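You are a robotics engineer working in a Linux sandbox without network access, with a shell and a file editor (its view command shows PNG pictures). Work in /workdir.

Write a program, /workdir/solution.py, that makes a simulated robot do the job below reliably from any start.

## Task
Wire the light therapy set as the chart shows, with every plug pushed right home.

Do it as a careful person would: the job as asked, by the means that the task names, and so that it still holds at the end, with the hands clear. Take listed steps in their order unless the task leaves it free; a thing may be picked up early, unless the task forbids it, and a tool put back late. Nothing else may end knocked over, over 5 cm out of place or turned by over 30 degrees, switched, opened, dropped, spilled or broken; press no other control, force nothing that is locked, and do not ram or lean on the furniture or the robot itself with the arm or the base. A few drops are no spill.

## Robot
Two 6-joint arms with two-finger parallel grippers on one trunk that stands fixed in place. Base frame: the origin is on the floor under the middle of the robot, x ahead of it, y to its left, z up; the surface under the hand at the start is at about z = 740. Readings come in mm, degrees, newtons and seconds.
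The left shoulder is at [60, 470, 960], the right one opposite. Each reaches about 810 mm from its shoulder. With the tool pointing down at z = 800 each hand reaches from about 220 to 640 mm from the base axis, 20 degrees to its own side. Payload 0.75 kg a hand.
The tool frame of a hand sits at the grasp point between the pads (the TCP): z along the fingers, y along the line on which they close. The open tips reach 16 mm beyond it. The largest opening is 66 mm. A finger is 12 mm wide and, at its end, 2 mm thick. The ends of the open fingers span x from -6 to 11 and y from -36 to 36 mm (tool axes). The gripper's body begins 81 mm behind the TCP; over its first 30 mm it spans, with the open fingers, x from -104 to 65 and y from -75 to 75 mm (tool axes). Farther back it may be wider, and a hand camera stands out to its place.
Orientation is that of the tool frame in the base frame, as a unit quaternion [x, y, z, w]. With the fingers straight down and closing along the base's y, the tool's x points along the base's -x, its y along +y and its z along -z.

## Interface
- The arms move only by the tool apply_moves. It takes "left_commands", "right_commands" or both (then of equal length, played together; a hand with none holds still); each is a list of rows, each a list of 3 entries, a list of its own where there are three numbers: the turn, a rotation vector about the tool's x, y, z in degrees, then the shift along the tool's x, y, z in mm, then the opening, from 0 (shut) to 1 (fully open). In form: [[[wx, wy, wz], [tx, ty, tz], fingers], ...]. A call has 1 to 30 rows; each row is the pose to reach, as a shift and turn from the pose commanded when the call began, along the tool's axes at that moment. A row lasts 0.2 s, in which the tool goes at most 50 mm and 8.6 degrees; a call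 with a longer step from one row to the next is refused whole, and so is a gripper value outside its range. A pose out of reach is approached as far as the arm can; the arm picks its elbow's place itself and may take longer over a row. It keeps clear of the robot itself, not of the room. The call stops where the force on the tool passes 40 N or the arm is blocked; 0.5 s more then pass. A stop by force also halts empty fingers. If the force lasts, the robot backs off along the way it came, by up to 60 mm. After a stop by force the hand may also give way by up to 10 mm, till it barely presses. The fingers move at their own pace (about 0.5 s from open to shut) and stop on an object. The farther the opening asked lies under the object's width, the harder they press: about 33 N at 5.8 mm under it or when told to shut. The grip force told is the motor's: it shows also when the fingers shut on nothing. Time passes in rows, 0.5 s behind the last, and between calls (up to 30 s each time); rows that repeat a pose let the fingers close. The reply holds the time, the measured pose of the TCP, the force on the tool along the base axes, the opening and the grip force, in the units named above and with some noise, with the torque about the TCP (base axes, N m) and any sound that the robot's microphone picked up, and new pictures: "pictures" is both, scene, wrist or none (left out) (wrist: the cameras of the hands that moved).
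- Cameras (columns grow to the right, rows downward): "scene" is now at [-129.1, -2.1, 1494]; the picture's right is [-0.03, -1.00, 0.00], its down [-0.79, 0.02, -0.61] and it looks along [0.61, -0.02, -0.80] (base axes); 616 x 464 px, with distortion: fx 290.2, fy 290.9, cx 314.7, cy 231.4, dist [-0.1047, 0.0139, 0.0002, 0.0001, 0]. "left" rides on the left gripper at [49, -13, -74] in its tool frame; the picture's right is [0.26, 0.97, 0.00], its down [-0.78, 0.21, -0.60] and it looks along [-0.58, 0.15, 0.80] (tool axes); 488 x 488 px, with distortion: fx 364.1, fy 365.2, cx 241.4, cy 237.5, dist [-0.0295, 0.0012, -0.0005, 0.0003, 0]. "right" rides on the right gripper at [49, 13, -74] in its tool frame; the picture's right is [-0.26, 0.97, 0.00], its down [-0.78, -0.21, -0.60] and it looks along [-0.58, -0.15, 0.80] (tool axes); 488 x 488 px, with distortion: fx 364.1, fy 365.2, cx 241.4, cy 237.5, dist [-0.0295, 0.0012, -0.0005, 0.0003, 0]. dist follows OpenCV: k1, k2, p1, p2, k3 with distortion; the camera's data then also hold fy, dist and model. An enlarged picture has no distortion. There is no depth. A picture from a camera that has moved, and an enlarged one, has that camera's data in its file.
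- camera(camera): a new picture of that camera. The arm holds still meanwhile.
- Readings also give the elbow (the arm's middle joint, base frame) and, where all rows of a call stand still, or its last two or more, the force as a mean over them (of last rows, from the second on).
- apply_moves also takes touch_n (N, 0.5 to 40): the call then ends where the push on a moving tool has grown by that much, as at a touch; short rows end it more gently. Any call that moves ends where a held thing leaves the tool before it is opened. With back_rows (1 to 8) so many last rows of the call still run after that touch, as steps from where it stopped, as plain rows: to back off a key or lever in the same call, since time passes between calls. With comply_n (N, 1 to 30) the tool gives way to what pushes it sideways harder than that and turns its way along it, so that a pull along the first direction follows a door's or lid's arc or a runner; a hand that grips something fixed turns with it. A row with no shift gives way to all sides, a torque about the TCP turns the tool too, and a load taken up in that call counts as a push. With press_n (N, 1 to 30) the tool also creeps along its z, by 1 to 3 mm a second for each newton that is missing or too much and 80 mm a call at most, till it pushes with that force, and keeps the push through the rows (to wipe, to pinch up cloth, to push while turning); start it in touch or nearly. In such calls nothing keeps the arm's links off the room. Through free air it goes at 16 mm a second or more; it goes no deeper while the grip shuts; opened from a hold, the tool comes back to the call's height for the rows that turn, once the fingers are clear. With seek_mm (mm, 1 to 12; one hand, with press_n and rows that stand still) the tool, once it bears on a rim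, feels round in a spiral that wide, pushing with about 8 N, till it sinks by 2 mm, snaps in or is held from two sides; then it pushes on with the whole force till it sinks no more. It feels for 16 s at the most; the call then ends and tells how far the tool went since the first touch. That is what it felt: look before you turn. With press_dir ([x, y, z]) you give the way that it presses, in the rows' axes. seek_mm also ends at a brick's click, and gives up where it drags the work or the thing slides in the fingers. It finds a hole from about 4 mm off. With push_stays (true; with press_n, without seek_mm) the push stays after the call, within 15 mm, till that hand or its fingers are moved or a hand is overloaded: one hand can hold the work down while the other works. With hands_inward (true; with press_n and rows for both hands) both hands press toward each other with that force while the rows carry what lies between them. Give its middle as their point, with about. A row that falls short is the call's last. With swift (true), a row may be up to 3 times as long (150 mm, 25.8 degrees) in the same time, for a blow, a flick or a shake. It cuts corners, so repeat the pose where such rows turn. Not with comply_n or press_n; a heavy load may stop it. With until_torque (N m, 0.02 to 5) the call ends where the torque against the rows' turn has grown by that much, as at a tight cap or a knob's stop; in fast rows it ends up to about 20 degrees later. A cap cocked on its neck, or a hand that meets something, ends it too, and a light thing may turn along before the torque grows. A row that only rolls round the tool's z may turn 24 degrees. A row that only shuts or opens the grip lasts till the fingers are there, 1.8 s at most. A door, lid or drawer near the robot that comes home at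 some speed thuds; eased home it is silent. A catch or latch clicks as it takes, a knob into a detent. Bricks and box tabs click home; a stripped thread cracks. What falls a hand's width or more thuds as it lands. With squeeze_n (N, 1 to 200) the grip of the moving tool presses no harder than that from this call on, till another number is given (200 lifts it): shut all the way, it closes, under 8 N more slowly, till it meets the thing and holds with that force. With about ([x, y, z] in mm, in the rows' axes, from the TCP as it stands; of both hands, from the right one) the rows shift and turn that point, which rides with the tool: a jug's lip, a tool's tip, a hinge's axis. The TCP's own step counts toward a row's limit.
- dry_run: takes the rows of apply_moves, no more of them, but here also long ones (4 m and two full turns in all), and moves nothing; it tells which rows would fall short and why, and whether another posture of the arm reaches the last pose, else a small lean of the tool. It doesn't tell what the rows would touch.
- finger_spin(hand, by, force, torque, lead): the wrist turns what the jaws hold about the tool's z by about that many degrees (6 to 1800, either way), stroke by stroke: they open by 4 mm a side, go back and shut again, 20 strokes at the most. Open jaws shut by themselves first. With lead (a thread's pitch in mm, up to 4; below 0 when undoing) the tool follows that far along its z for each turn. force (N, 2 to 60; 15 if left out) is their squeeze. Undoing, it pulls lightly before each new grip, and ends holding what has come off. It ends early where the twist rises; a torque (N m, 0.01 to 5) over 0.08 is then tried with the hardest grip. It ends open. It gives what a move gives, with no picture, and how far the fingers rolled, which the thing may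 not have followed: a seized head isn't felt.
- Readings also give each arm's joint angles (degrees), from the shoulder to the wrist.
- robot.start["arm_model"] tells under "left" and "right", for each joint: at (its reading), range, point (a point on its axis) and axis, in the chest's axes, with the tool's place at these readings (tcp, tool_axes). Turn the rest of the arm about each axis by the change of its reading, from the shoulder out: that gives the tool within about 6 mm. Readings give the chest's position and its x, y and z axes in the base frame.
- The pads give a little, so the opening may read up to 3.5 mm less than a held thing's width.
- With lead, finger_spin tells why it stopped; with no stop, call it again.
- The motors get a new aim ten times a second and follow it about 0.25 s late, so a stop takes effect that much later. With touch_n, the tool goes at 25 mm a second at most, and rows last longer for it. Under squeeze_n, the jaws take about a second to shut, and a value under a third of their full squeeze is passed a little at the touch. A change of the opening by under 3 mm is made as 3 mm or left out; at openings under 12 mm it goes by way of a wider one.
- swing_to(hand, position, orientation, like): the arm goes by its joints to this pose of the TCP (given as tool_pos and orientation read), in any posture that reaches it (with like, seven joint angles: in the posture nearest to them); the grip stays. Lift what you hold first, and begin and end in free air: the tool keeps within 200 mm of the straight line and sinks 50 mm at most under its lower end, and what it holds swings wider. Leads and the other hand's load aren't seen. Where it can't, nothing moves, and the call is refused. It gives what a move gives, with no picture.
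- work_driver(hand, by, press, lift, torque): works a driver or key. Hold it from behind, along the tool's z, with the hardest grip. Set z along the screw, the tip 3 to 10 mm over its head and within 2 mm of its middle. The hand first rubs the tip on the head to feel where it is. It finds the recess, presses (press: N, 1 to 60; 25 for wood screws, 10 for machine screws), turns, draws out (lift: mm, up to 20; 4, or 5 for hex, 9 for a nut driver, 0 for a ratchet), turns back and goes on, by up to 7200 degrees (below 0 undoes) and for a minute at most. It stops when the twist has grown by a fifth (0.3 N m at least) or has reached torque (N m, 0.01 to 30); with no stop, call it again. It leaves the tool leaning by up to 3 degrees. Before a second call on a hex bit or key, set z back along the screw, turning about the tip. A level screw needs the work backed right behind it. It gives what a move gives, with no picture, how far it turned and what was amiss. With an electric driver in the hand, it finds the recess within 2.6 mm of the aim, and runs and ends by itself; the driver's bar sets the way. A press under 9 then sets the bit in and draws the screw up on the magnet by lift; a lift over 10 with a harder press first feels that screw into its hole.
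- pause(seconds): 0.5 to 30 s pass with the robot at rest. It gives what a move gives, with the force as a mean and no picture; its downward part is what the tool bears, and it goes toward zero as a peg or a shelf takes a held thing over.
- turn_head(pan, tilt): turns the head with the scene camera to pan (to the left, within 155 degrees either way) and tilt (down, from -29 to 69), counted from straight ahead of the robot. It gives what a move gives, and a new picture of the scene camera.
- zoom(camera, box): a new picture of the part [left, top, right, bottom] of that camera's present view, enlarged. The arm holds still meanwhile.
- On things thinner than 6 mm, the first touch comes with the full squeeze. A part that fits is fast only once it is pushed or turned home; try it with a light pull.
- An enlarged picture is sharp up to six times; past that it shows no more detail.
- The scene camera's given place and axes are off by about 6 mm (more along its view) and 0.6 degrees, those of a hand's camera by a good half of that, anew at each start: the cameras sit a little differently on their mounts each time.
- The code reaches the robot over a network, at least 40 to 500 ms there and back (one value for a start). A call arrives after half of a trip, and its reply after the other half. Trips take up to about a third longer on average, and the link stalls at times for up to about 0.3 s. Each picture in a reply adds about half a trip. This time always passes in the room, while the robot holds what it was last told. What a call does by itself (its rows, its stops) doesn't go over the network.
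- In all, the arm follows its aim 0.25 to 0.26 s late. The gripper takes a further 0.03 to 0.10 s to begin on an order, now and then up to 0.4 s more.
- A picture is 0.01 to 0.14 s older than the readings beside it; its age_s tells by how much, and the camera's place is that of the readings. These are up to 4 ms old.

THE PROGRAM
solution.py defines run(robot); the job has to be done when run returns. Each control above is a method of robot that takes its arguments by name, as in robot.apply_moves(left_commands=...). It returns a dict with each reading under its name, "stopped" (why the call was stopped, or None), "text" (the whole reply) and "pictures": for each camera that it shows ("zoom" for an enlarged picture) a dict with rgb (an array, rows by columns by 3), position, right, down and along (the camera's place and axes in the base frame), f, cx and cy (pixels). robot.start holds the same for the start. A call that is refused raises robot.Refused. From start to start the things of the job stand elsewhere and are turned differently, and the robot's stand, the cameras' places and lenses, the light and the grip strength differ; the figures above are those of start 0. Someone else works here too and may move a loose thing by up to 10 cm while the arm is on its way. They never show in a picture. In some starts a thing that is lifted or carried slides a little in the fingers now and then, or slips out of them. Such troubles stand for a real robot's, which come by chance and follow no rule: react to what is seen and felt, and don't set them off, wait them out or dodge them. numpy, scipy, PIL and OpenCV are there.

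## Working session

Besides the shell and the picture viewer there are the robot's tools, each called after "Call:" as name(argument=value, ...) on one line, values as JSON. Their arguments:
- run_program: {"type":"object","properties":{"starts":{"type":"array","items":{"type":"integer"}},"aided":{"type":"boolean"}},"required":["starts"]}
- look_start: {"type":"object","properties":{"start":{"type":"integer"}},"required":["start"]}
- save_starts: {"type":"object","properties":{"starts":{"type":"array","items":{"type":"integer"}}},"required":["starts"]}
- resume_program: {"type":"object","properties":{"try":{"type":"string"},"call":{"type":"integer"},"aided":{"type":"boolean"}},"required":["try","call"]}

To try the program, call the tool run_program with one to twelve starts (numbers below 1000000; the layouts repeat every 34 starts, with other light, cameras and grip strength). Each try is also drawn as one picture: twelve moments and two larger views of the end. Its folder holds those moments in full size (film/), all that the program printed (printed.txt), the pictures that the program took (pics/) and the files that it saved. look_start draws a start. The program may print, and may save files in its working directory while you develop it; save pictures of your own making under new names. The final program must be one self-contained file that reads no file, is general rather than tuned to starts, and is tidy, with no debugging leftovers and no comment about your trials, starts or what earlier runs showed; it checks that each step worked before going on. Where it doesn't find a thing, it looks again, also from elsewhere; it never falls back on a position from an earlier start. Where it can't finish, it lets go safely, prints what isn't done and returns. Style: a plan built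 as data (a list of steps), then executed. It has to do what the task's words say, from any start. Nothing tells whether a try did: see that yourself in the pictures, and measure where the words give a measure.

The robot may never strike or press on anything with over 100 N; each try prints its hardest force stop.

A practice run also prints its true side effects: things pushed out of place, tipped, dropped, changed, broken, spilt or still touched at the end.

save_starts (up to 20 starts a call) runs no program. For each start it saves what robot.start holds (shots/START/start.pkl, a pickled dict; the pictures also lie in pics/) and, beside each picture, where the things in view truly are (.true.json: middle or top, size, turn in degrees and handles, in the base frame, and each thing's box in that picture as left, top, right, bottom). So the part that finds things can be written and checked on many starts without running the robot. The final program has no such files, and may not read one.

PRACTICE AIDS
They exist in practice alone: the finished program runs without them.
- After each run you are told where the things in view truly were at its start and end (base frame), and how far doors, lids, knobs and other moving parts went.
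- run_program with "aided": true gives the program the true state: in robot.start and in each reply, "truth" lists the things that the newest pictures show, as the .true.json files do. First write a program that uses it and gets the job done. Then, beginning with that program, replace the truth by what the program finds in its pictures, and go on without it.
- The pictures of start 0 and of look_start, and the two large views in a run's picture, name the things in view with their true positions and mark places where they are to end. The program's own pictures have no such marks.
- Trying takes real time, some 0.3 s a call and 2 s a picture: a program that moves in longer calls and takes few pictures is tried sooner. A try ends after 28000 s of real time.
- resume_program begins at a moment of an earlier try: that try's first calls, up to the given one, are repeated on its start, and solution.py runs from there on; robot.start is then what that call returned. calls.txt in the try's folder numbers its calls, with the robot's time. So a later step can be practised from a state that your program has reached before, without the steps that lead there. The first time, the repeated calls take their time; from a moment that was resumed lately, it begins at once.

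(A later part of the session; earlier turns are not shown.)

View /workdir/dev/scenes0.png

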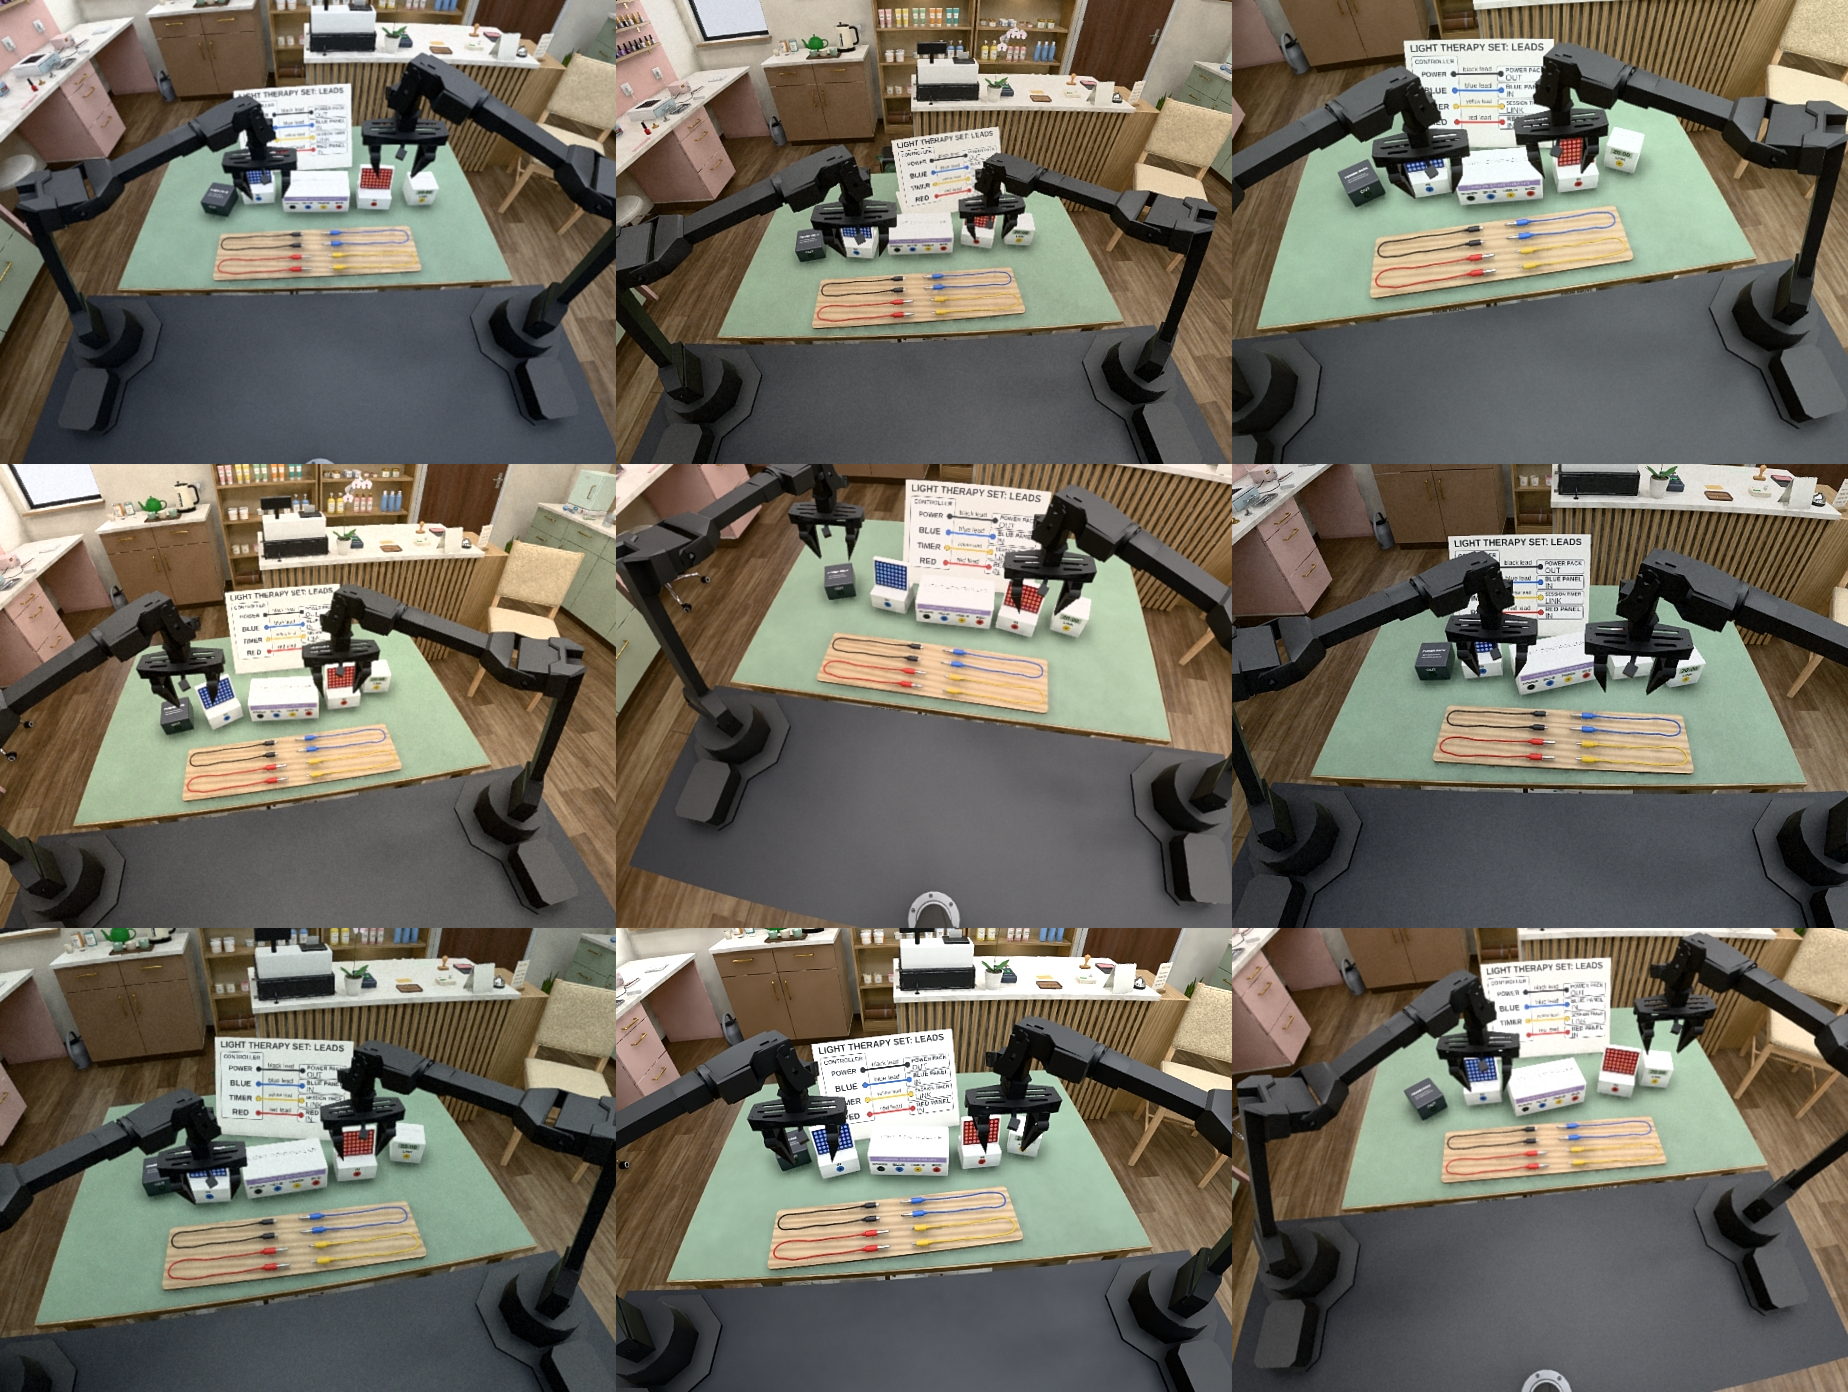

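```bash
cd /workdir && cat > dev/s2.py <<'E'
import cv2,numpy as np,pickle
ims=[]
for s in range(9,34):
    st=pickle.load(open(f'shots/{s}/start.pkl','rb'))
    p=st['pictures']['scene']
    X=np.array([520,0,780.])-p['position']
    u=p['cx']+p['f']*X@p['right']/(X@p['along']); v=p['cy']+p['f']*X@p['down']/(X@p['along'])
    im=cv2.copyMakeBorder(p['rgb'][...,::-1].copy(),100,100,100,100,0)
    u=int(u)+100;v=int(v)+100
    ims.append(im[v-130:v+90,u-170:u+170])
cv2.imwrite('dev/sc.png',np.vstack([np.hstack(ims[i*5:i*5+5]) for i in range(5)]))
E
python3 dev/s2.py
```

```text
(no output)
```

View /workdir/dev/sc.png

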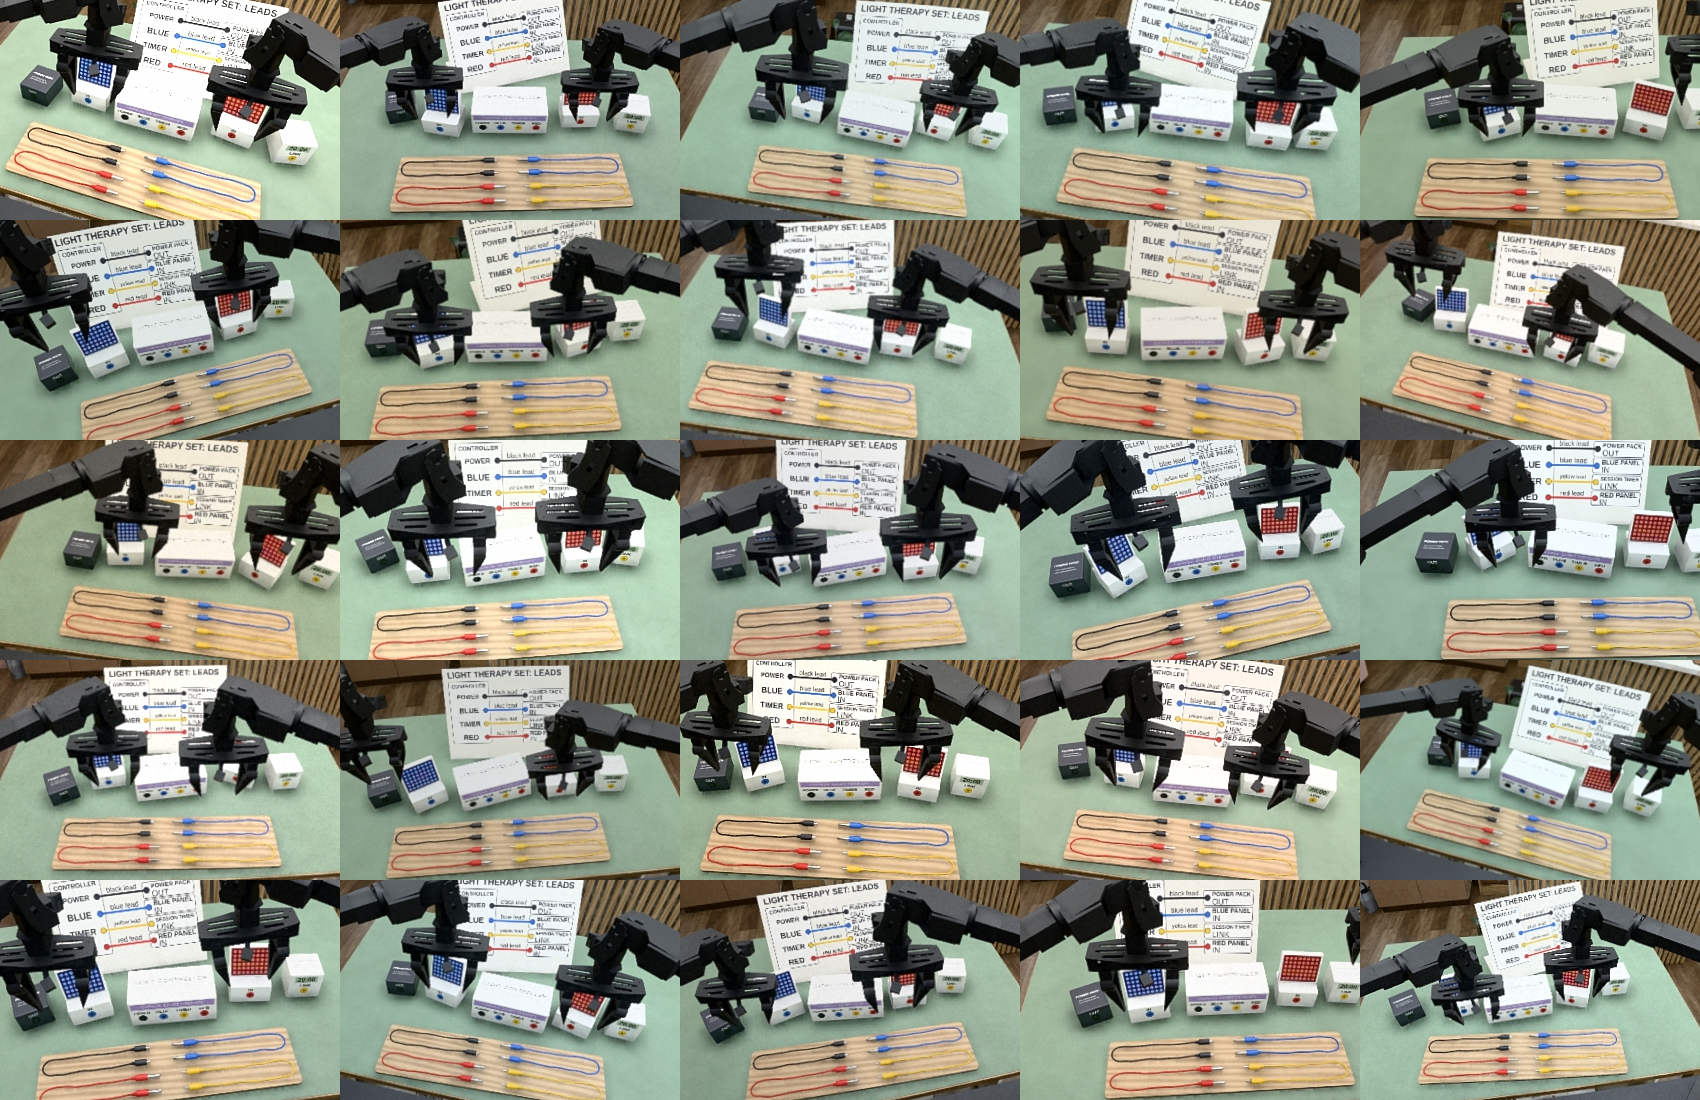

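```bash
cd /workdir && cat > dev/base.py <<'E'
import math, pickle
import numpy as np, cv2
from scipy.spatial.transform import Rotation as Rot

def unit(v):
    v=np.asarray(v,float); return v/np.linalg.norm(v)
def rotv(v): return Rot.from_rotvec(np.radians(v)).as_matrix()
def logv(R): return np.degrees(Rot.from_matrix(R).as_rotvec())
DOWN=np.diag([-1.,1,-1])
def tool_R(yaw,pitch,roll=0):
    return rotv([0,0,yaw])@rotv([roll,0,0])@rotv([0,-pitch,0])@DOWN
class Rig:
    def __init__(s,robot):
        s.r=robot; s.last=robot.start; s.log=[]
        s.cmd={h:s.pose(h) for h in('left','right')}
        s.op={'left':1.,'right':1.}
    def pose(s,h):
        return np.array(s.last[h+'_tool_pos'],float),Rot.from_quat(s.last[h+'_orientation']).as_matrix()
    def rows(s,h,p,R,n,op):
        p0,R0=s.cmd[h]; w=logv(R0.T@R); t=R0.T@(p-p0)
        return [[(w*k/n).tolist(),(t*k/n).tolist(),op] for k in range(1,n+1)]
    def move(s,goals,step=40,hold=2,**kw):
        n=1
        for h,g in goals.items():
            p0,R0=s.cmd[h]
            n=max(n,math.ceil(np.linalg.norm(np.array(g[0])-p0)/step),math.ceil(np.linalg.norm(logv(R0.T@g[1]))/8))
        a={}
        for h,g in goals.items():
            if len(g)>2: s.op[h]=g[2]
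            r=s.rows(h,np.array(g[0],float),g[1],n,s.op[h]); a[h+'_commands']=r+[r[-1]]*hold
        s.last=s.r.apply_moves(**a,**kw)
        for h,g in goals.items(): s.cmd[h]=(np.array(g[0],float),g[1])
        for h in goals:
            p,R=s.pose(h)
            print('move',h,'cmd',np.round(s.cmd[h][0],1),'err',np.round(p-s.cmd[h][0],1),np.round(logv(R@s.cmd[h][1].T),1),'F',s.last[h+'_wrist_force'],'w',s.last[h+'_width'],s.last['stopped'])
        s.log.append(s.last)
        return s.last
    def call(s,name,**kw):
        r=getattr(s.r,name)(**kw); s.log.append(r); return r
    def save(s):
        pickle.dump(s.log,open('log.pkl','wb'))
E
cat dev/base.py > solution.py; cat >> solution.py <<'E'
def run(robot):
    g=Rig(robot)
    r=g.move({'left':([250,380,1050],tool_R(0,0)),'right':([250,-380,1050],tool_R(0,0))})
    print(r['text'])
    r=g.call('turn_head',pan=0,tilt=50)
    print(r['text'])
    r=g.call('zoom',camera='scene',box=[190,90,440,300]); print(r['text']); print({k:v for k,v in r['pictures']['zoom'].items() if k!='rgb'}, r.keys())
    g.call('zoom',camera='scene',box=[265,165,368,242])
    g.call('zoom',camera='scene',box=[265,232,368,309])
    g.move({'left':([400,80,900],tool_R(-90,30))},pictures='wrist')
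    g.move({'left':([400,80,800],tool_R(-90,30))},pictures='wrist')
    g.move({'left':([400,80,900],tool_R(-90,30))})
    g.move({'left':([420,40,830],tool_R(0,30))},pictures='wrist')
    r=g.move({'left':([470,40,785],tool_R(0,30))},pictures='wrist')
    print(r['text'])
    r=g.move({'left':([470,40,785],tool_R(0,30),0.2)},pictures='wrist')
    r=g.call('zoom',camera='left',box=[144,144,344,344]); print(r['text'])
    r=g.move({'left':([470,40,785],tool_R(0,30),0.0)},pictures='wrist')
    g.move({'left':([420,40,830],tool_R(0,30),1)})
    g.move({'left':([470,310,830],tool_R(0,30),1)},pictures='wrist')
    g.move({'left':([470,310,790],tool_R(-15,30),1)},pictures='wrist')
    g.move({'left':([470,190,790],tool_R(0,30),1)},pictures='wrist')
    g.move({'right':([470,-340,790],tool_R(0,30),1)},pictures='wrist')
    g.move({'right':([470,-200,790],tool_R(0,30),1)},pictures='wrist')
    print(robot.dry_run(left_commands=[[[0,0,0],[-200,-300,0],1]]))
    g.save()
E
```

```text
(no output)
```

Call:
run_program(starts=[0], aided=true)

```text
start 0: the program ran to its end; ended at 34 s after 20 calls; force stops 0; side effects: none; picture: runs/004_start0/film.png
truly, at the start (base frame, mm): red lead middle [311.0, 186.0, 752.0]; red plug middle [293.0, 42.0, 756.0], turned -54.0 degrees; red plug middle [335.0, 43.0, 756.0], turned -4.0 degrees; yellow lead middle [320.0, -201.0, 752.0]; yellow plug middle [295.0, -66.0, 756.0], turned -173.0 degrees; yellow plug middle [338.0, -65.0, 756.0], turned -165.0 degrees; black lead middle [394.0, 189.0, 752.0]; black plug middle [377.0, 55.0, 756.0], turned -29.0 degrees; black plug middle [419.0, 56.0, 756.0], turned -91.0 degrees; blue lead middle [404.0, -199.0, 752.0]; blue plug middle [380.0, -56.0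, 756.0], turned -4.0 degrees; blue plug middle [421.0, -55.0, 756.0], turned -171.0 degrees; lead board middle [357.0, -6.0, 744.0], turned -89.0 degrees; light controller middle [580.0, -9.0, 782.0], turned -91.0 degrees; blue light panel middle [608.0, 191.0, 813.0], turned -88.0 degrees; power pack middle [565.0, 324.0, 771.0], turned -105.0 degrees
truly, at the end (base frame, mm): red lead middle [311.0, 186.0, 752.0]; red plug middle [293.0, 42.0, 756.0], turned -54.0 degrees; red plug middle [335.0, 43.0, 756.0], turned -4.0 degrees; yellow lead middle [320.0, -201.0, 752.0]; yellow plug middle [295.0, -66.0, 756.0], turned -173.0 degrees; yellow plug middle [338.0, -65.0, 756.0], turned -165.0 degrees; black lead middle [394.0, 189.0, 752.0]; black plug middle [377.0, 55.0, 756.0], turned -29.0 degrees; black plug middle [419.0, 56.0, 756.0], turned -91.0 degrees; blue lead middle [404.0, -199.0, 752.0]; blue plug middle [380.0, -56.0, 756.0], turned -4.0 degrees; blue plug middle [421.0, -55.0, 756.0], turned -171.0 degrees; red light panel middle [570.0, -207.0, 813.0], turned -94.0 degrees; blue light panel middle [608.0, 191.0, 813.0], turned -88.0 degrees; power pack middle [565.0, 324.0, 771.0], turned -105.0 degrees; session timer middle [585.0, -373.0, 782.0], turned -89.0 degrees
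rees; no clear posture reaches the last pose from here)', 'truth': [{'name': 'red lead', 'centre': [311.0, 186.0, 752.0], 'corners': [[297.0, 285.0, 751.0], [292.0, 74.0, 756.0], [334.0, 75.0, 756.0], [324.0, 284.0, 751.0]], 'top_z': 756.0}, {'name': 'red plug', 'centre': [293.0, 42.0, 756.0], 'size': [15.0, 15.0, 68.0], 'yaw': -54.0, 'tilt': 90, 'foot_top_z': [749.0, 764.0]}, {'name': 'red plug', 'centre': [335.0, 43.0, 756.0], 'size': [15.0, 15.0, 68.0], 'yaw': -4.0, 'tilt': 90, 'foot_top_z': [749.0, 764.0]}, {'name': 'yellow lead', 'centre': [320.0, -201.0, 752.0], 'corners': [[296.0, -90.0, 756.0], [307.0, -298.0, 751.0], [341.0, -294.0, 751.0], [338.0, -89.0, 756.0]], 'top_z': 756.0}, {'name': 'yellow plug', 'centre': [295.0, -66.0, 756.0], 'size': [15.0, 15.0, 52.0], 'yaw': -173.0, 'tilt': 90, 'foot_top_z': [749.0, 764.0]}, {'name': 'yellow plug', 'centre': [338.0, -65.0, 756.0], 'size': [15.0, 15.0, 52.0], 'yaw': -165.0, 'tilt': 90, 'foot_top_z': [749.0, 764.0]}, {'name': 'black lead', 'centre': [394.0, 189.0, 752.0], 'corners': [[375.0, 286.0, 751.0], [376.0, 76.0, 756.0], [418.0, 77.0, 756.0], [409.0, 288.0, 751.0]], 'top_z': 756.0}, {'name': 'black plug', 'centre': [377.0, 55.0, 756.0], 'size': [15.0, 15.0, 48.0], 'yaw': -29.0, 'tilt': 90, 'foot_top_z': [749.0, 764.0]}, {'name': 'black plug', 'centre': [419.0, 56.0, 756.0], 'size': [15.0, 15.0, 48.0], 'yaw': -91.0, 'tilt': 90, 'foot_top_z': [749.0, 764.0]}, {'name': 'blue lead', 'centre': [404.0, -199.0, 752.0], 'corners': [[380.0, -88.0, 756.0], [387.0, -293.0, 751.0], [421.0, -294.0, 751.0], [422.0, -87.0, 756.0]], 'top_z': 756.0}, {'name': 'blue plug', 'centre': [380.0, -56.0, 756.0], 'size': [15.0, 15.0, 68.0], 'yaw': -4.0, 'tilt': 90, 'foot_top_z': [749.0, 764.0]}, {'name': 'blue plug', 'centre': [421.0, -55.0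, 756.0], 'size': [15.0, 15.0, 68.0], 'yaw': -171.0, 'tilt': 90, 'foot_top_z': [749.0, 764.0]}, {'name': 'red light panel', 'centre': [570.0, -207.0, 813.0], 'size': [110.0, 85.0, 146.0], 'yaw': -94.0, 'tilt': 0, 'foot_top_z': [740.0, 886.0]}, {'name': 'blue light panel', 'centre': [608.0, 191.0, 813.0], 'size': [110.0, 85.0, 146.0], 'yaw': -88.0, 'tilt': 0, 'foot_top_z': [740.0, 886.0]}, {'name': 'power pack', 'centre': [565.0, 324.0, 771.0], 'size': [90.0, 100.0, 62.0], 'yaw': -105.0, 'tilt': 0, 'foot_top_z': [740.0, 802.0]}, {'name': 'session timer', 'centre': [585.0, -373.0, 782.0], 'size': [90.0, 85.0, 85.0], 'yaw': -89.0, 'tilt': 0, 'foot_top_z': [740.0, 825.0]}], 'pictures': {}}
```

```bash
cd /workdir/runs/004_start0 && ls . pics && cut -c1-700 printed.txt | grep -v truth | head -120; cat calls.txt | cut -c1-200
```

```text
.:
calls.txt
film
film.png
log.pkl
pics
printed.txt
solution.py

pics:
000_left.json
000_left.png
000_right.json
000_right.png
000_scene.json
000_scene.png
002_scene.json
002_scene.png
003_zoom.json
003_zoom.png
004_zoom.json
004_zoom.png
005_zoom.json
005_zoom.png
006_left.json
006_left.png
007_left.json
007_left.png
010_left.json
010_left.png
012_left.json
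012_left.png
013_left.json
013_left.png
014_zoom.json
014_zoom.png
015_left.json
015_left.png
018_left.json
018_left.png
019_left.json
019_left.png
021_left.json
021_left.png
022_right.json
022_right.png
023_right.json
023_right.png
move left cmd [ 250.  380. 1050.] err [ 0.4 -3.   1. ] [-1.  -0.6  0. ] F [3.2, -3.1, 3.1] w 66.1 None
move right cmd [ 250. -380. 1050.] err [-0.6  1.4 -1.4] [ 0.2 -0.1 -0.2] F [4.7, 3.9, 4.2] w 66.1 None
clock: 2.6
left_tool_pos: [250.4, 377.0, 1051.0]
left_orientation: [0.0, 1.0, -0.009, 0.005]
left_wrist_force: [3.2, -3.1, 3.1]
left_mean force: [3.76, -2.75, 3.25]
left_wrist_torque: [0.0, -0.09, 0.11]
left_width: 66.1
left_finger_force: 0.0
left_joint angles: [25.3, -28.6, 0.0, 118.8, 0.7, 88.8, 25.3]
left_elbow: [-22.1, 509.1, 1252.1]
right_tool_pos: [249.4, -378.6, 1048.6]
right_orientation: [0.002, 1.0, 0.002, 0.001]
right_wrist_force: [4.7, 3.9, 4.2]
right_mean force: [3.36, 3.02, 3.27]
right_wrist_torque: [-0.01, 0.1, -0.12]
right_width: 66.1
right_finger_force: 0.0
right_joint angles: [25.6, -28.3, 0.0, 119.1, 0.2, 89.1, 25.8]
right_elbow: [-20.9, -509.0, 1252.1]
left joints allow a turn about the tool's z of: [200.0, -150.0]
right joints allow a turn about the tool's z of: [150.0, -200.0]
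chest position: [0.0, 0.1, 959.9]
chest axes: [[1.0, 0.0, 0.0], [0.0, 1.0, 0.0], [0.0, 0.0, 1.0]]
head pan, tilt: [-1.5, 52.7]
clock: 3.9
left_tool_pos: [250.4, 377.0, 1051.0]
left_orientation: [0.0, 1.0, -0.009, 0.005]
left_wrist_force: [4.3, -3.5, 3.4]
left_wrist_torque: [0.05, -0.12, 0.09]
left_width: 66.1
left_finger_force: 0.0
left_joint angles: [25.3, -28.6, 0.0, 118.8, 0.7, 88.8, 25.3]
left_elbow: [-22.1, 509.1, 1252.1]
right_tool_pos: [249.4, -378.6, 1048.6]
right_orientation: [0.002, 1.0, 0.002, 0.001]
right_wrist_force: [4.6, 3.8, 3.9]
right_wrist_torque: [-0.01, 0.14, -0.13]
right_width: 66.1
right_finger_force: 0.0
right_joint angles: [25.6, -28.3, 0.0, 119.1, 0.2, 89.1, 25.8]
right_elbow: [-20.9, -509.0, 1252.1]
chest position: [0.0, 0.1, 959.9]
chest axes: [[1.0, 0.0, 0.0], [0.0, 1.0, 0.0], [0.0, 0.0, 1.0]]
head pan, tilt: [-0.1, 50.1]
2.12 times; it has an f, cx and cy of its own
move left cmd [400.  80. 900.] err [0.2 3.4 1.3] [0.1 0.4 0.6] F [-7.0, 7.0, 1.3] w 66.1 None
move left cmd [400.  80. 800.] err [ 4.1 -1.1  9.6] [-0.5 -0.4  0.3] F [1.1, -0.9, 3.5] w 66.1 None
move left cmd [400.  80. 900.] err [ -0.8   3.6 -10. ] [ 0.8  1.  -0. ] F [0.0, 0.8, -5.2] w 66.1 None
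move left cmd [420.  40. 830.] err [1.  3.  1.8] [0.2 0.1 0.1] F [-5.2, 9.8, 1.6] w 66.1 None
move left cmd [470.  40. 785.] err [-1.7  0.9  0.7] [0.  0.1 0.4] F [-7.6, 10.6, 2.2] w 66.1 None
clock: 17.2
left_tool_pos: [468.3, 40.9, 785.7]
left_orientation: [-0.003, 0.966, 0.001, 0.258]
left_wrist_force: [-7.6, 10.6, 2.2]
left_mean force: [-7.23, 10.19, 2.12]
left_wrist_torque: [-0.04, -0.07, 0.05]
left_width: 66.1
left_finger_force: 0.1
left_joint angles: [54.3, 50.1, 0.0, 69.6, -33.6, 47.2, 74.9]
left_elbow: [217.0, 252.2, 1106.9]
right_tool_pos: [249.4, -378.6, 1048.6]
right_orientation: [0.002, 1.0, 0.002, 0.001]
right_wrist_force: [4.0, 4.8, 3.6]
right_mean force: [3.77, 3.74, 3.71]
right_wrist_torque: [-0.05, 0.11, -0.1]
right_width: 66.1
right_finger_force: 0.0
right_joint angles: [25.6, -28.3, 0.0, 119.1, 0.2, 89.1, 25.7]
right_elbow: [-20.9, -509.0, 1252.1]
left joints allow a turn about the tool's z of: [250.0, -100.0]
chest position: [0.0, 0.1, 959.9]
chest axes: [[1.0, 0.0, 0.0], [0.0, 1.0, 0.0], [0.0, 0.0, 1.0]]
head pan, tilt: [-0.1, 50.1]
move left cmd [470.  40. 785.] err [-1.   0.7  1.1] [0.3 0.1 0.3] F [-6.6, 11.1, 2.9] w 12.9 None
2.43 times; it has an f, cx and cy of its own
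move left cmd [470.  40. 785.] err [-0.5 -1.5  1.1] [-0.3 -0.1 -0.1] F [0.2, -0.2, 0.8] w 0.0 None
move left cmd [420.  40. 830.] err [-0.3 -1.  -7.5] [ 0.5  0.2 -0.2] F [6.8, -11.8, -4.2] w 65.8 None
move left cmd [470. 310. 830.] err [ 1.2 -3.5 -4.1] [-0.5  0.5 -0. ] F [5.2, -4.1, -5.7] w 65.8 None
move left cmd [470. 310. 790.] err [ 3.3 -5.7  5.8] [-1.1 -0.5  0.1] F [0.0, -1.7, 1.5] w 65.8 None
move left cmd [470. 190. 790.] err [-2.9 -0.9  0.5] [ 0.1 -0.  -0.2] F [-5.5, 6.6, 3.2] w 65.8 None
move right cmd [ 470. -340.  790.] err [-3.3  2.3  1.8] [0.1 0.3 0.5] F [-5.6, -1.7, 3.9] w 66.1 None
move right cmd [ 470. -200.  790.] err [-1.3 -1.5  0.8] [ 0.1  0.2 -0.2] F [-5.6, -5.3, 2.4] w 66.1 None
1 2.6 s apply_moves
2 3.9 s turn_head
3 4.2 s zoom
4 4.5 s zoom
5 4.8 s zoom
6 8.4 s apply_moves
7 10.3 s apply_moves
8 12.1 s apply_moves
9 15.6 s apply_moves
10 17.2 s apply_moves
11 19.1 s apply_moves
12 19.4 s zoom
13 21.0 s apply_moves
14 22.6 s apply_moves
15 25.1 s apply_moves
16 26.7 s apply_moves
17 28.6 s apply_moves
18 31.6 s apply_moves
19 33.6 s apply_moves
20 34.0 s dry_run
```

```bash
cd /workdir && cat > dev/mont.py <<'E'
import sys,cv2,numpy as np
# usage: mont.py out cols size files...
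out=sys.argv[1]; cols=int(sys.argv[2]); size=int(sys.argv[3]); fs=sys.argv[4:]
ims=[]
for f in fs:
    im=cv2.imread(f); s=size/im.shape[1]
    im=cv2.resize(im,None,fx=s,fy=s,interpolation=cv2.INTER_AREA if s<1 else cv2.INTER_CUBIC)
    cv2.putText(im,f.split('/')[-1][:-4],(3,12),0,0.42,(255,0,255),1)
    ims.append(im)
H=max(i.shape[0] for i in ims)
ims=[cv2.copyMakeBorder(i,0,H-i.shape[0],0,size-i.shape[1],0) for i in ims]
while len(ims)%cols: ims.append(np.zeros_like(ims[0]))
cv2.imwrite(out,np.vstack([np.hstack(ims[i:i+cols]) for i in range(0,len(ims),cols)]))
E
P=runs/004_start0/pics; cat $P/003_zoom.json $P/014_zoom.json; python3 dev/mont.py dev/m.png 3 616 $P/003_zoom.png $P/004_zoom.png $P/005_zoom.png;  python3 dev/mont.py dev/m2.png 4 488 $P/006_left.png $P/007_left.png $P/012_left.png $P/013_left.png $P/014_zoom.png $P/019_left.png $P/021_left.png $P/022_right.png
```

```text
{"position": [-126.4, -0.1, 1497.5], "right": [-0.001, -1.0, 0.0], "down": [-0.767, 0.0008, -0.6416], "along": [0.6416, -0.0006, -0.767], "f": 615.1, "cx": 307.3, "cy": 313.2, "age_s": 0.039}{"position": [390.2, 27.2, 825.0], "right": [-0.2263, 0.9663, -0.1229], "down": [0.3748, 0.2028, 0.9046], "along": [0.8991, 0.1587, -0.408], "f": 883.8, "cx": 237.7, "cy": 227.8, "age_s": 0.046}
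```

View /workdir/dev/m.png

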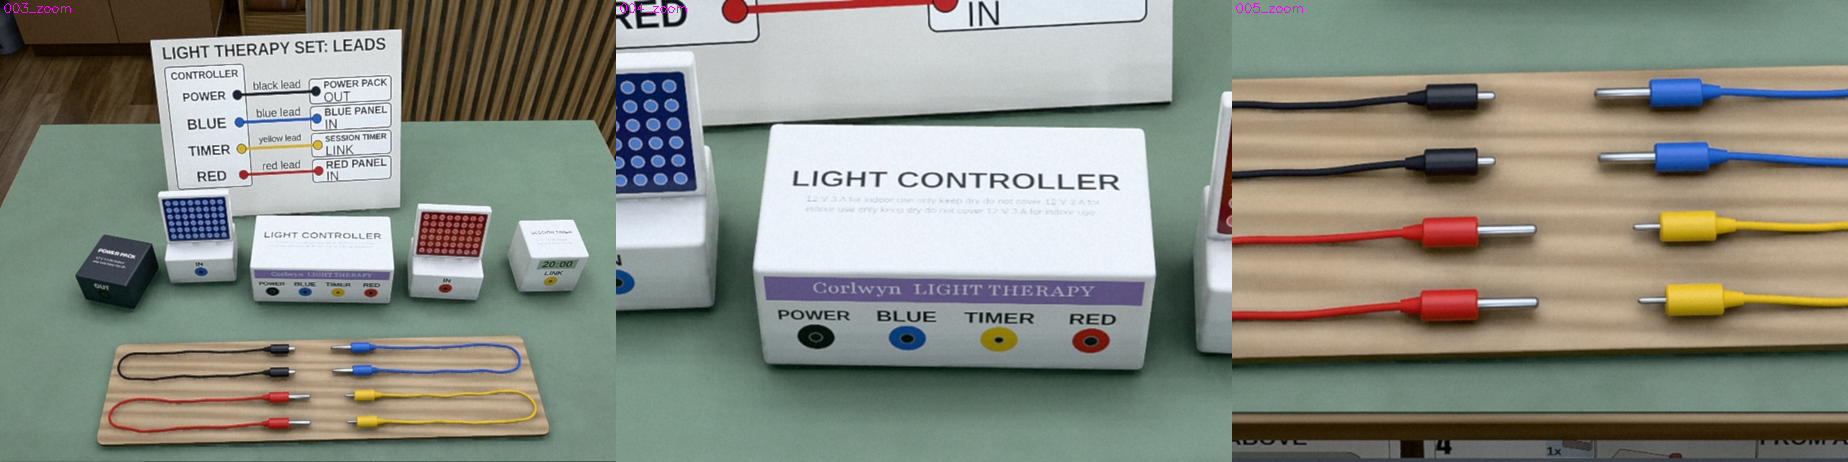

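View /workdir/dev/m2.png

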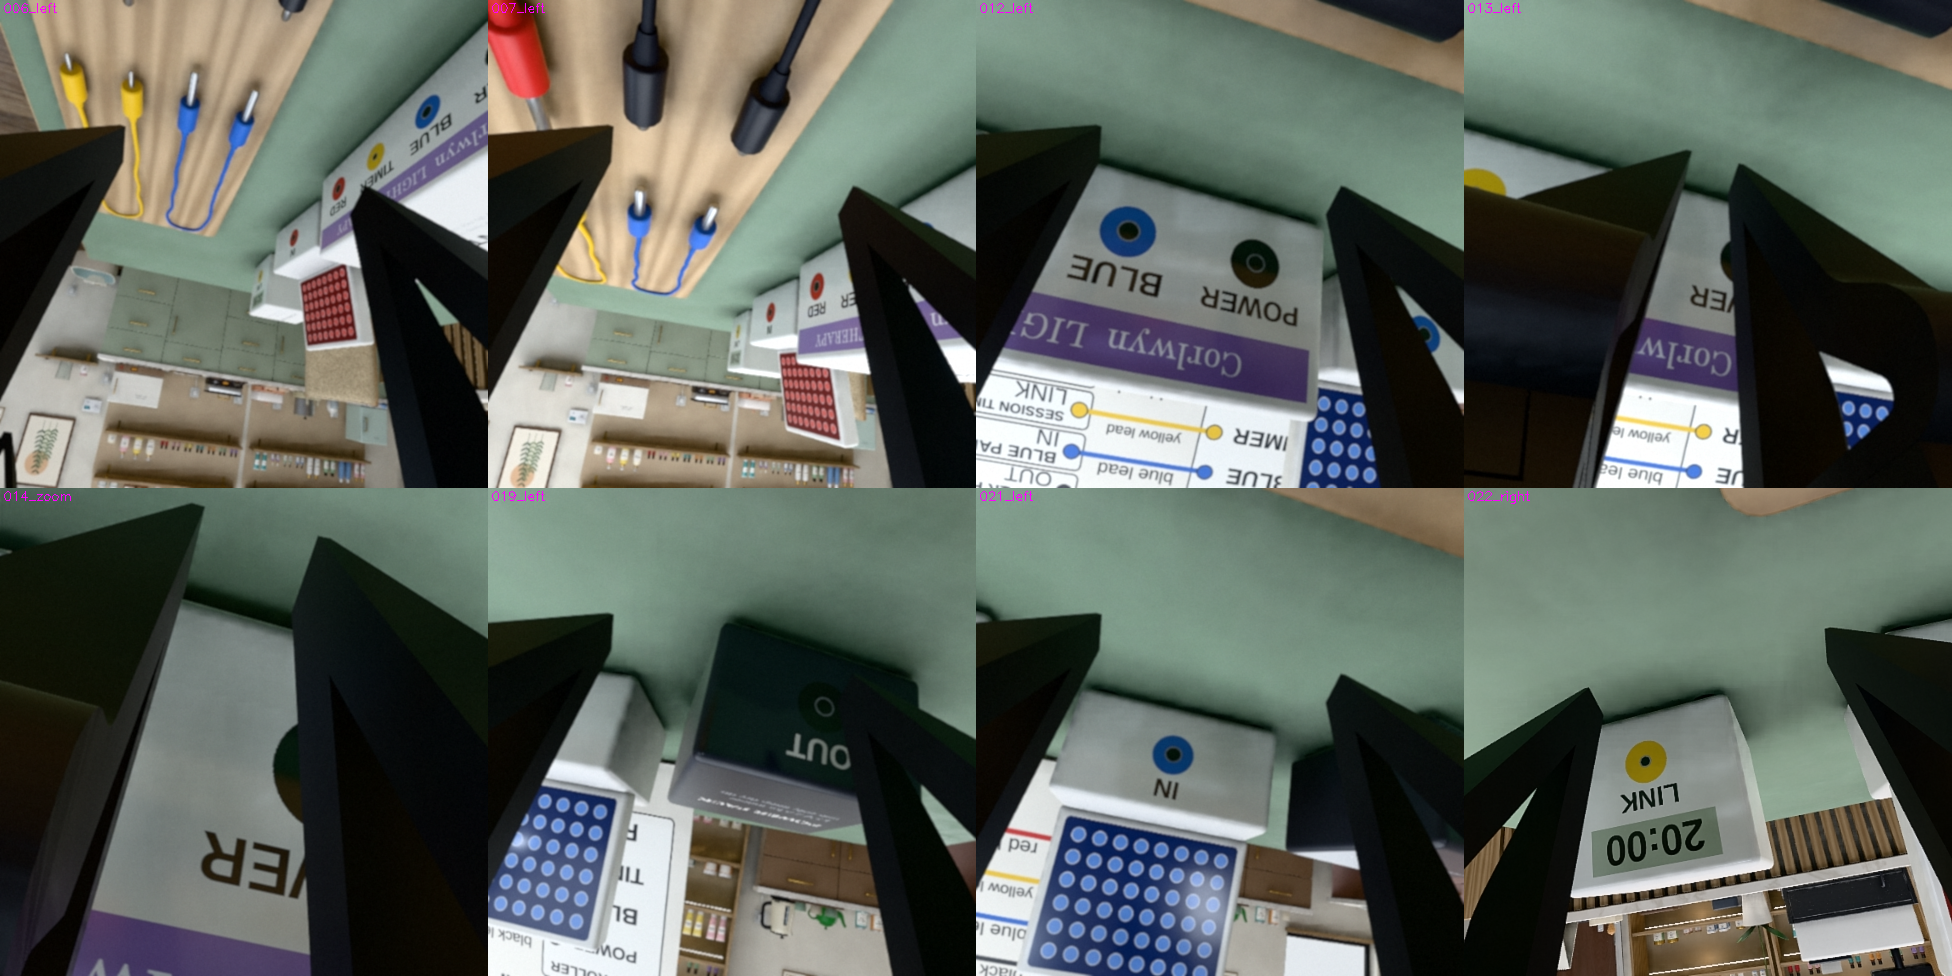

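```bash
cd /workdir && cat dev/base.py > solution.py; cat >> solution.py <<'E'
def run(robot):
    g=Rig(robot)
    r=g.move({'left':([250,380,1050],tool_R(0,0)),'right':([250,-380,1050],tool_R(0,0))})
    g.call('turn_head',pan=0,tilt=50)
    g.move({'left':([400,80,850],tool_R(-90,30),0.23)})
    g.call('zoom',camera='scene',box=[190,150,360,278])
    R=tool_R(0,30); p=np.array([470,75,790.])
    g.move({'left':(p+[-30,0,40],R)})
    g.move({'left':(p,R)})
    g.call('zoom',camera='scene',box=[200,140,370,268])
    for k in range(3):
        g.last=robot.pause(seconds=2); print('pause',g.pose('left')[0]-p,g.last['left_wrist_force'],g.last['left_joint angles'])
    for ax in (2,1,0):
        for d in [2,4,6,8,10,12,16,14,12,8,4,0,-4,-8,-4,0]:
            q=p.copy(); q[ax]+=d
            g.move({'left':(q,R)},hold=1)
            print('   S',ax,d,np.round(g.pose('left')[0]-p,1),g.last['left_joint angles'],g.last['left_wrist_force'])
    g.save()
E
```

```text
(no output)
```

Call:
run_program(starts=[0])

```text
start 0: the program ran to its end; ended at 75 s after 58 calls; force stops 0; side effects: none; picture: runs/005_start0/film.png
truly, at the start (base frame, mm): red lead middle [311.0, 186.0, 752.0]; red plug middle [293.0, 42.0, 756.0], turned -54.0 degrees; red plug middle [335.0, 43.0, 756.0], turned -4.0 degrees; yellow lead middle [320.0, -201.0, 752.0]; yellow plug middle [295.0, -66.0, 756.0], turned -173.0 degrees; yellow plug middle [338.0, -65.0, 756.0], turned -165.0 degrees; black lead middle [394.0, 189.0, 752.0]; black plug middle [377.0, 55.0, 756.0], turned -29.0 degrees; black plug middle [419.0, 56.0, 756.0], turned -91.0 degrees; blue lead middle [404.0, -199.0, 752.0]; blue plug middle [380.0, -56.0, 756.0], turned -4.0 degrees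; blue plug middle [421.0, -55.0, 756.0], turned -171.0 degrees; lead board middle [357.0, -6.0, 744.0], turned -89.0 degrees; light controller middle [580.0, -9.0, 782.0], turned -91.0 degrees; blue light panel middle [608.0, 191.0, 813.0], turned -88.0 degrees; power pack middle [565.0, 324.0, 771.0], turned -105.0 degrees
truly, at the end (base frame, mm): red lead middle [311.0, 186.0, 752.0]; red plug middle [293.0, 42.0, 756.0], turned -54.0 degrees; red plug middle [335.0, 43.0, 756.0], turned -4.0 degrees; yellow lead middle [320.0, -201.0, 752.0]; yellow plug middle [295.0, -66.0, 756.0], turned -173.0 degrees; yellow plug middle [338.0, -65.0, 756.0], turned -165.0 degrees; black lead middle [394.0, 189.0, 752.0]; black plug middle [377.0, 55.0, 756.0], turned -29.0 degrees; black plug middle [419.0, 56.0, 756.0], turned -91.0 degrees; blue lead middle [404.0, -199.0, 752.0]; blue plug middle [380.0, -56.0, 756.0], turned -4.0 degrees; blue plug middle [421.0, -55.0, 756.0], turned -171.0 degrees; lead board middle [357.0, -6.0, 744.0], turned -89.0 degrees; light controller middle [580.0, -9.0, 782.0], turned -91.0 degrees; blue light panel middle [608.0, 191.0, 813.0], turned -88.0 degrees; power pack middle [565.0, 324.0, 771.0], turned -105.0 degrees
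-1.9 -1. ] [51.7, 45.5, 0.0, 78.0, -35.3, 42.6, 75.1] [-6.1, 7.8, 1.4]
move left cmd [478.  75. 790.] err [-3.7 -2.2  0.3] [-0.1 -0.  -0. ] F [-7.8, 8.7, 2.1] w 15.1 None
   S 0 8 [ 4.3 -2.2  0.3] [51.6, 45.5, 0.0, 77.8, -35.2, 42.6, 74.9] [-7.8, 8.7, 2.1]
move left cmd [480.  75. 790.] err [-4.3 -2.7  1. ] [-0.1 -0.  -0. ] F [-8.0, 8.3, 3.0] w 15.1 None
   S 0 10 [ 5.7 -2.7  1. ] [51.5, 45.6, 0.0, 77.4, -35.1, 42.7, 74.6] [-8.0, 8.3, 3.0]
move left cmd [482.  75. 790.] err [-3.4 -2.3  1.3] [-0.1 -0.  -0.1] F [-7.6, 8.5, 2.0] w 15.1 None
   S 0 12 [ 8.6 -2.3  1.3] [51.2, 45.8, 0.0, 77.0, -34.8, 42.8, 74.1] [-7.6, 8.5, 2.0]
move left cmd [486.  75. 790.] err [-3.3 -2.2  1.7] [-0.2 -0.  -0.2] F [-8.1, 8.6, 2.4] w 15.1 None
   S 0 16 [12.7 -2.2  1.7] [50.9, 46.2, 0.0, 76.1, -34.4, 43.0, 73.3] [-8.1, 8.6, 2.4]
move left cmd [484.  75. 790.] err [-1.1 -2.3  1.8] [-0.2 -0.1 -0.2] F [-0.1, -0.1, 2.0] w 15.1 None
   S 0 14 [12.9 -2.3  1.8] [50.9, 46.2, 0.0, 76.1, -34.5, 43.0, 73.3] [-0.1, -0.1, 2.0]
move left cmd [482.  75. 790.] err [ 1.3 -2.3  2.1] [-0.2 -0.3 -0.1] F [3.2, -3.4, 0.8] w 15.1 None
   S 0 12 [13.3 -2.3  2.1] [50.9, 46.1, 0.0, 76.1, -34.7, 42.9, 73.5] [3.2, -3.4, 0.8]
move left cmd [478.  75. 790.] err [ 3.3  0.4 -1.4] [ 0.1 -0.   0.3] F [5.6, -6.0, 0.0] w 15.1 None
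   S 0 8 [11.3  0.4 -1.4] [50.8, 46.1, 0.0, 76.9, -35.0, 42.7, 74.2] [5.6, -6.0, 0.0]
move left cmd [474.  75. 790.] err [ 1.6  2.1 -6.8] [0.4 0.3 0.1] F [7.1, -8.2, -3.5] w 15.1 None
   S 0 4 [ 5.6  2.1 -6.8] [51.2, 46.1, 0.0, 77.9, -35.4, 42.5, 75.0] [7.1, -8.2, -3.5]
move left cmd [470.  75. 790.] err [ 1.8  2.  -9. ] [0.6 0.5 0.1] F [8.4, -10.2, -4.2] w 15.1 None
   S 0 0 [ 1.8  2.  -9. ] [51.6, 46.1, 0.0, 78.5, -35.6, 42.4, 75.6] [8.4, -10.2, -4.2]
move left cmd [466.  75. 790.] err [ 1.7  2.4 -8.8] [0.7 0.5 0.3] F [8.5, -10.1, -4.4] w 15.1 None
   S 0 -4 [-2.3  2.4 -8.8] [51.9, 45.6, 0.0, 79.4, -36.0, 42.3, 76.3] [8.5, -10.1, -4.4]
move left cmd [462.  75. 790.] err [ 2.3  2.5 -8.8] [0.7 0.3 0.3] F [7.8, -9.0, -4.3] w 15.1 None
   S 0 -8 [-5.7  2.5 -8.8] [52.2, 45.3, 0.0, 80.2, -36.4, 42.0, 77.1] [7.8, -9.0, -4.3]
move left cmd [466.  75. 790.] err [-2.   2.5 -8.9] [0.6 0.5 0.3] F [0.2, -0.4, -3.3] w 15.1 None
   S 0 -4 [-6.   2.5 -8.9] [52.3, 45.3, 0.0, 80.2, -36.3, 42.1, 77.1] [0.2, -0.4, -3.3]
move left cmd [470.  75. 790.] err [-5.1  0.6 -7.1] [ 0.6  0.5 -0.1] F [-4.1, 4.5, -2.0] w 15.1 None
   S 0 0 [-5.1  0.6 -7.1] [52.3, 45.3, 0.0, 79.7, -35.9, 42.2, 76.3] [-4.1, 4.5, -2.0]
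```

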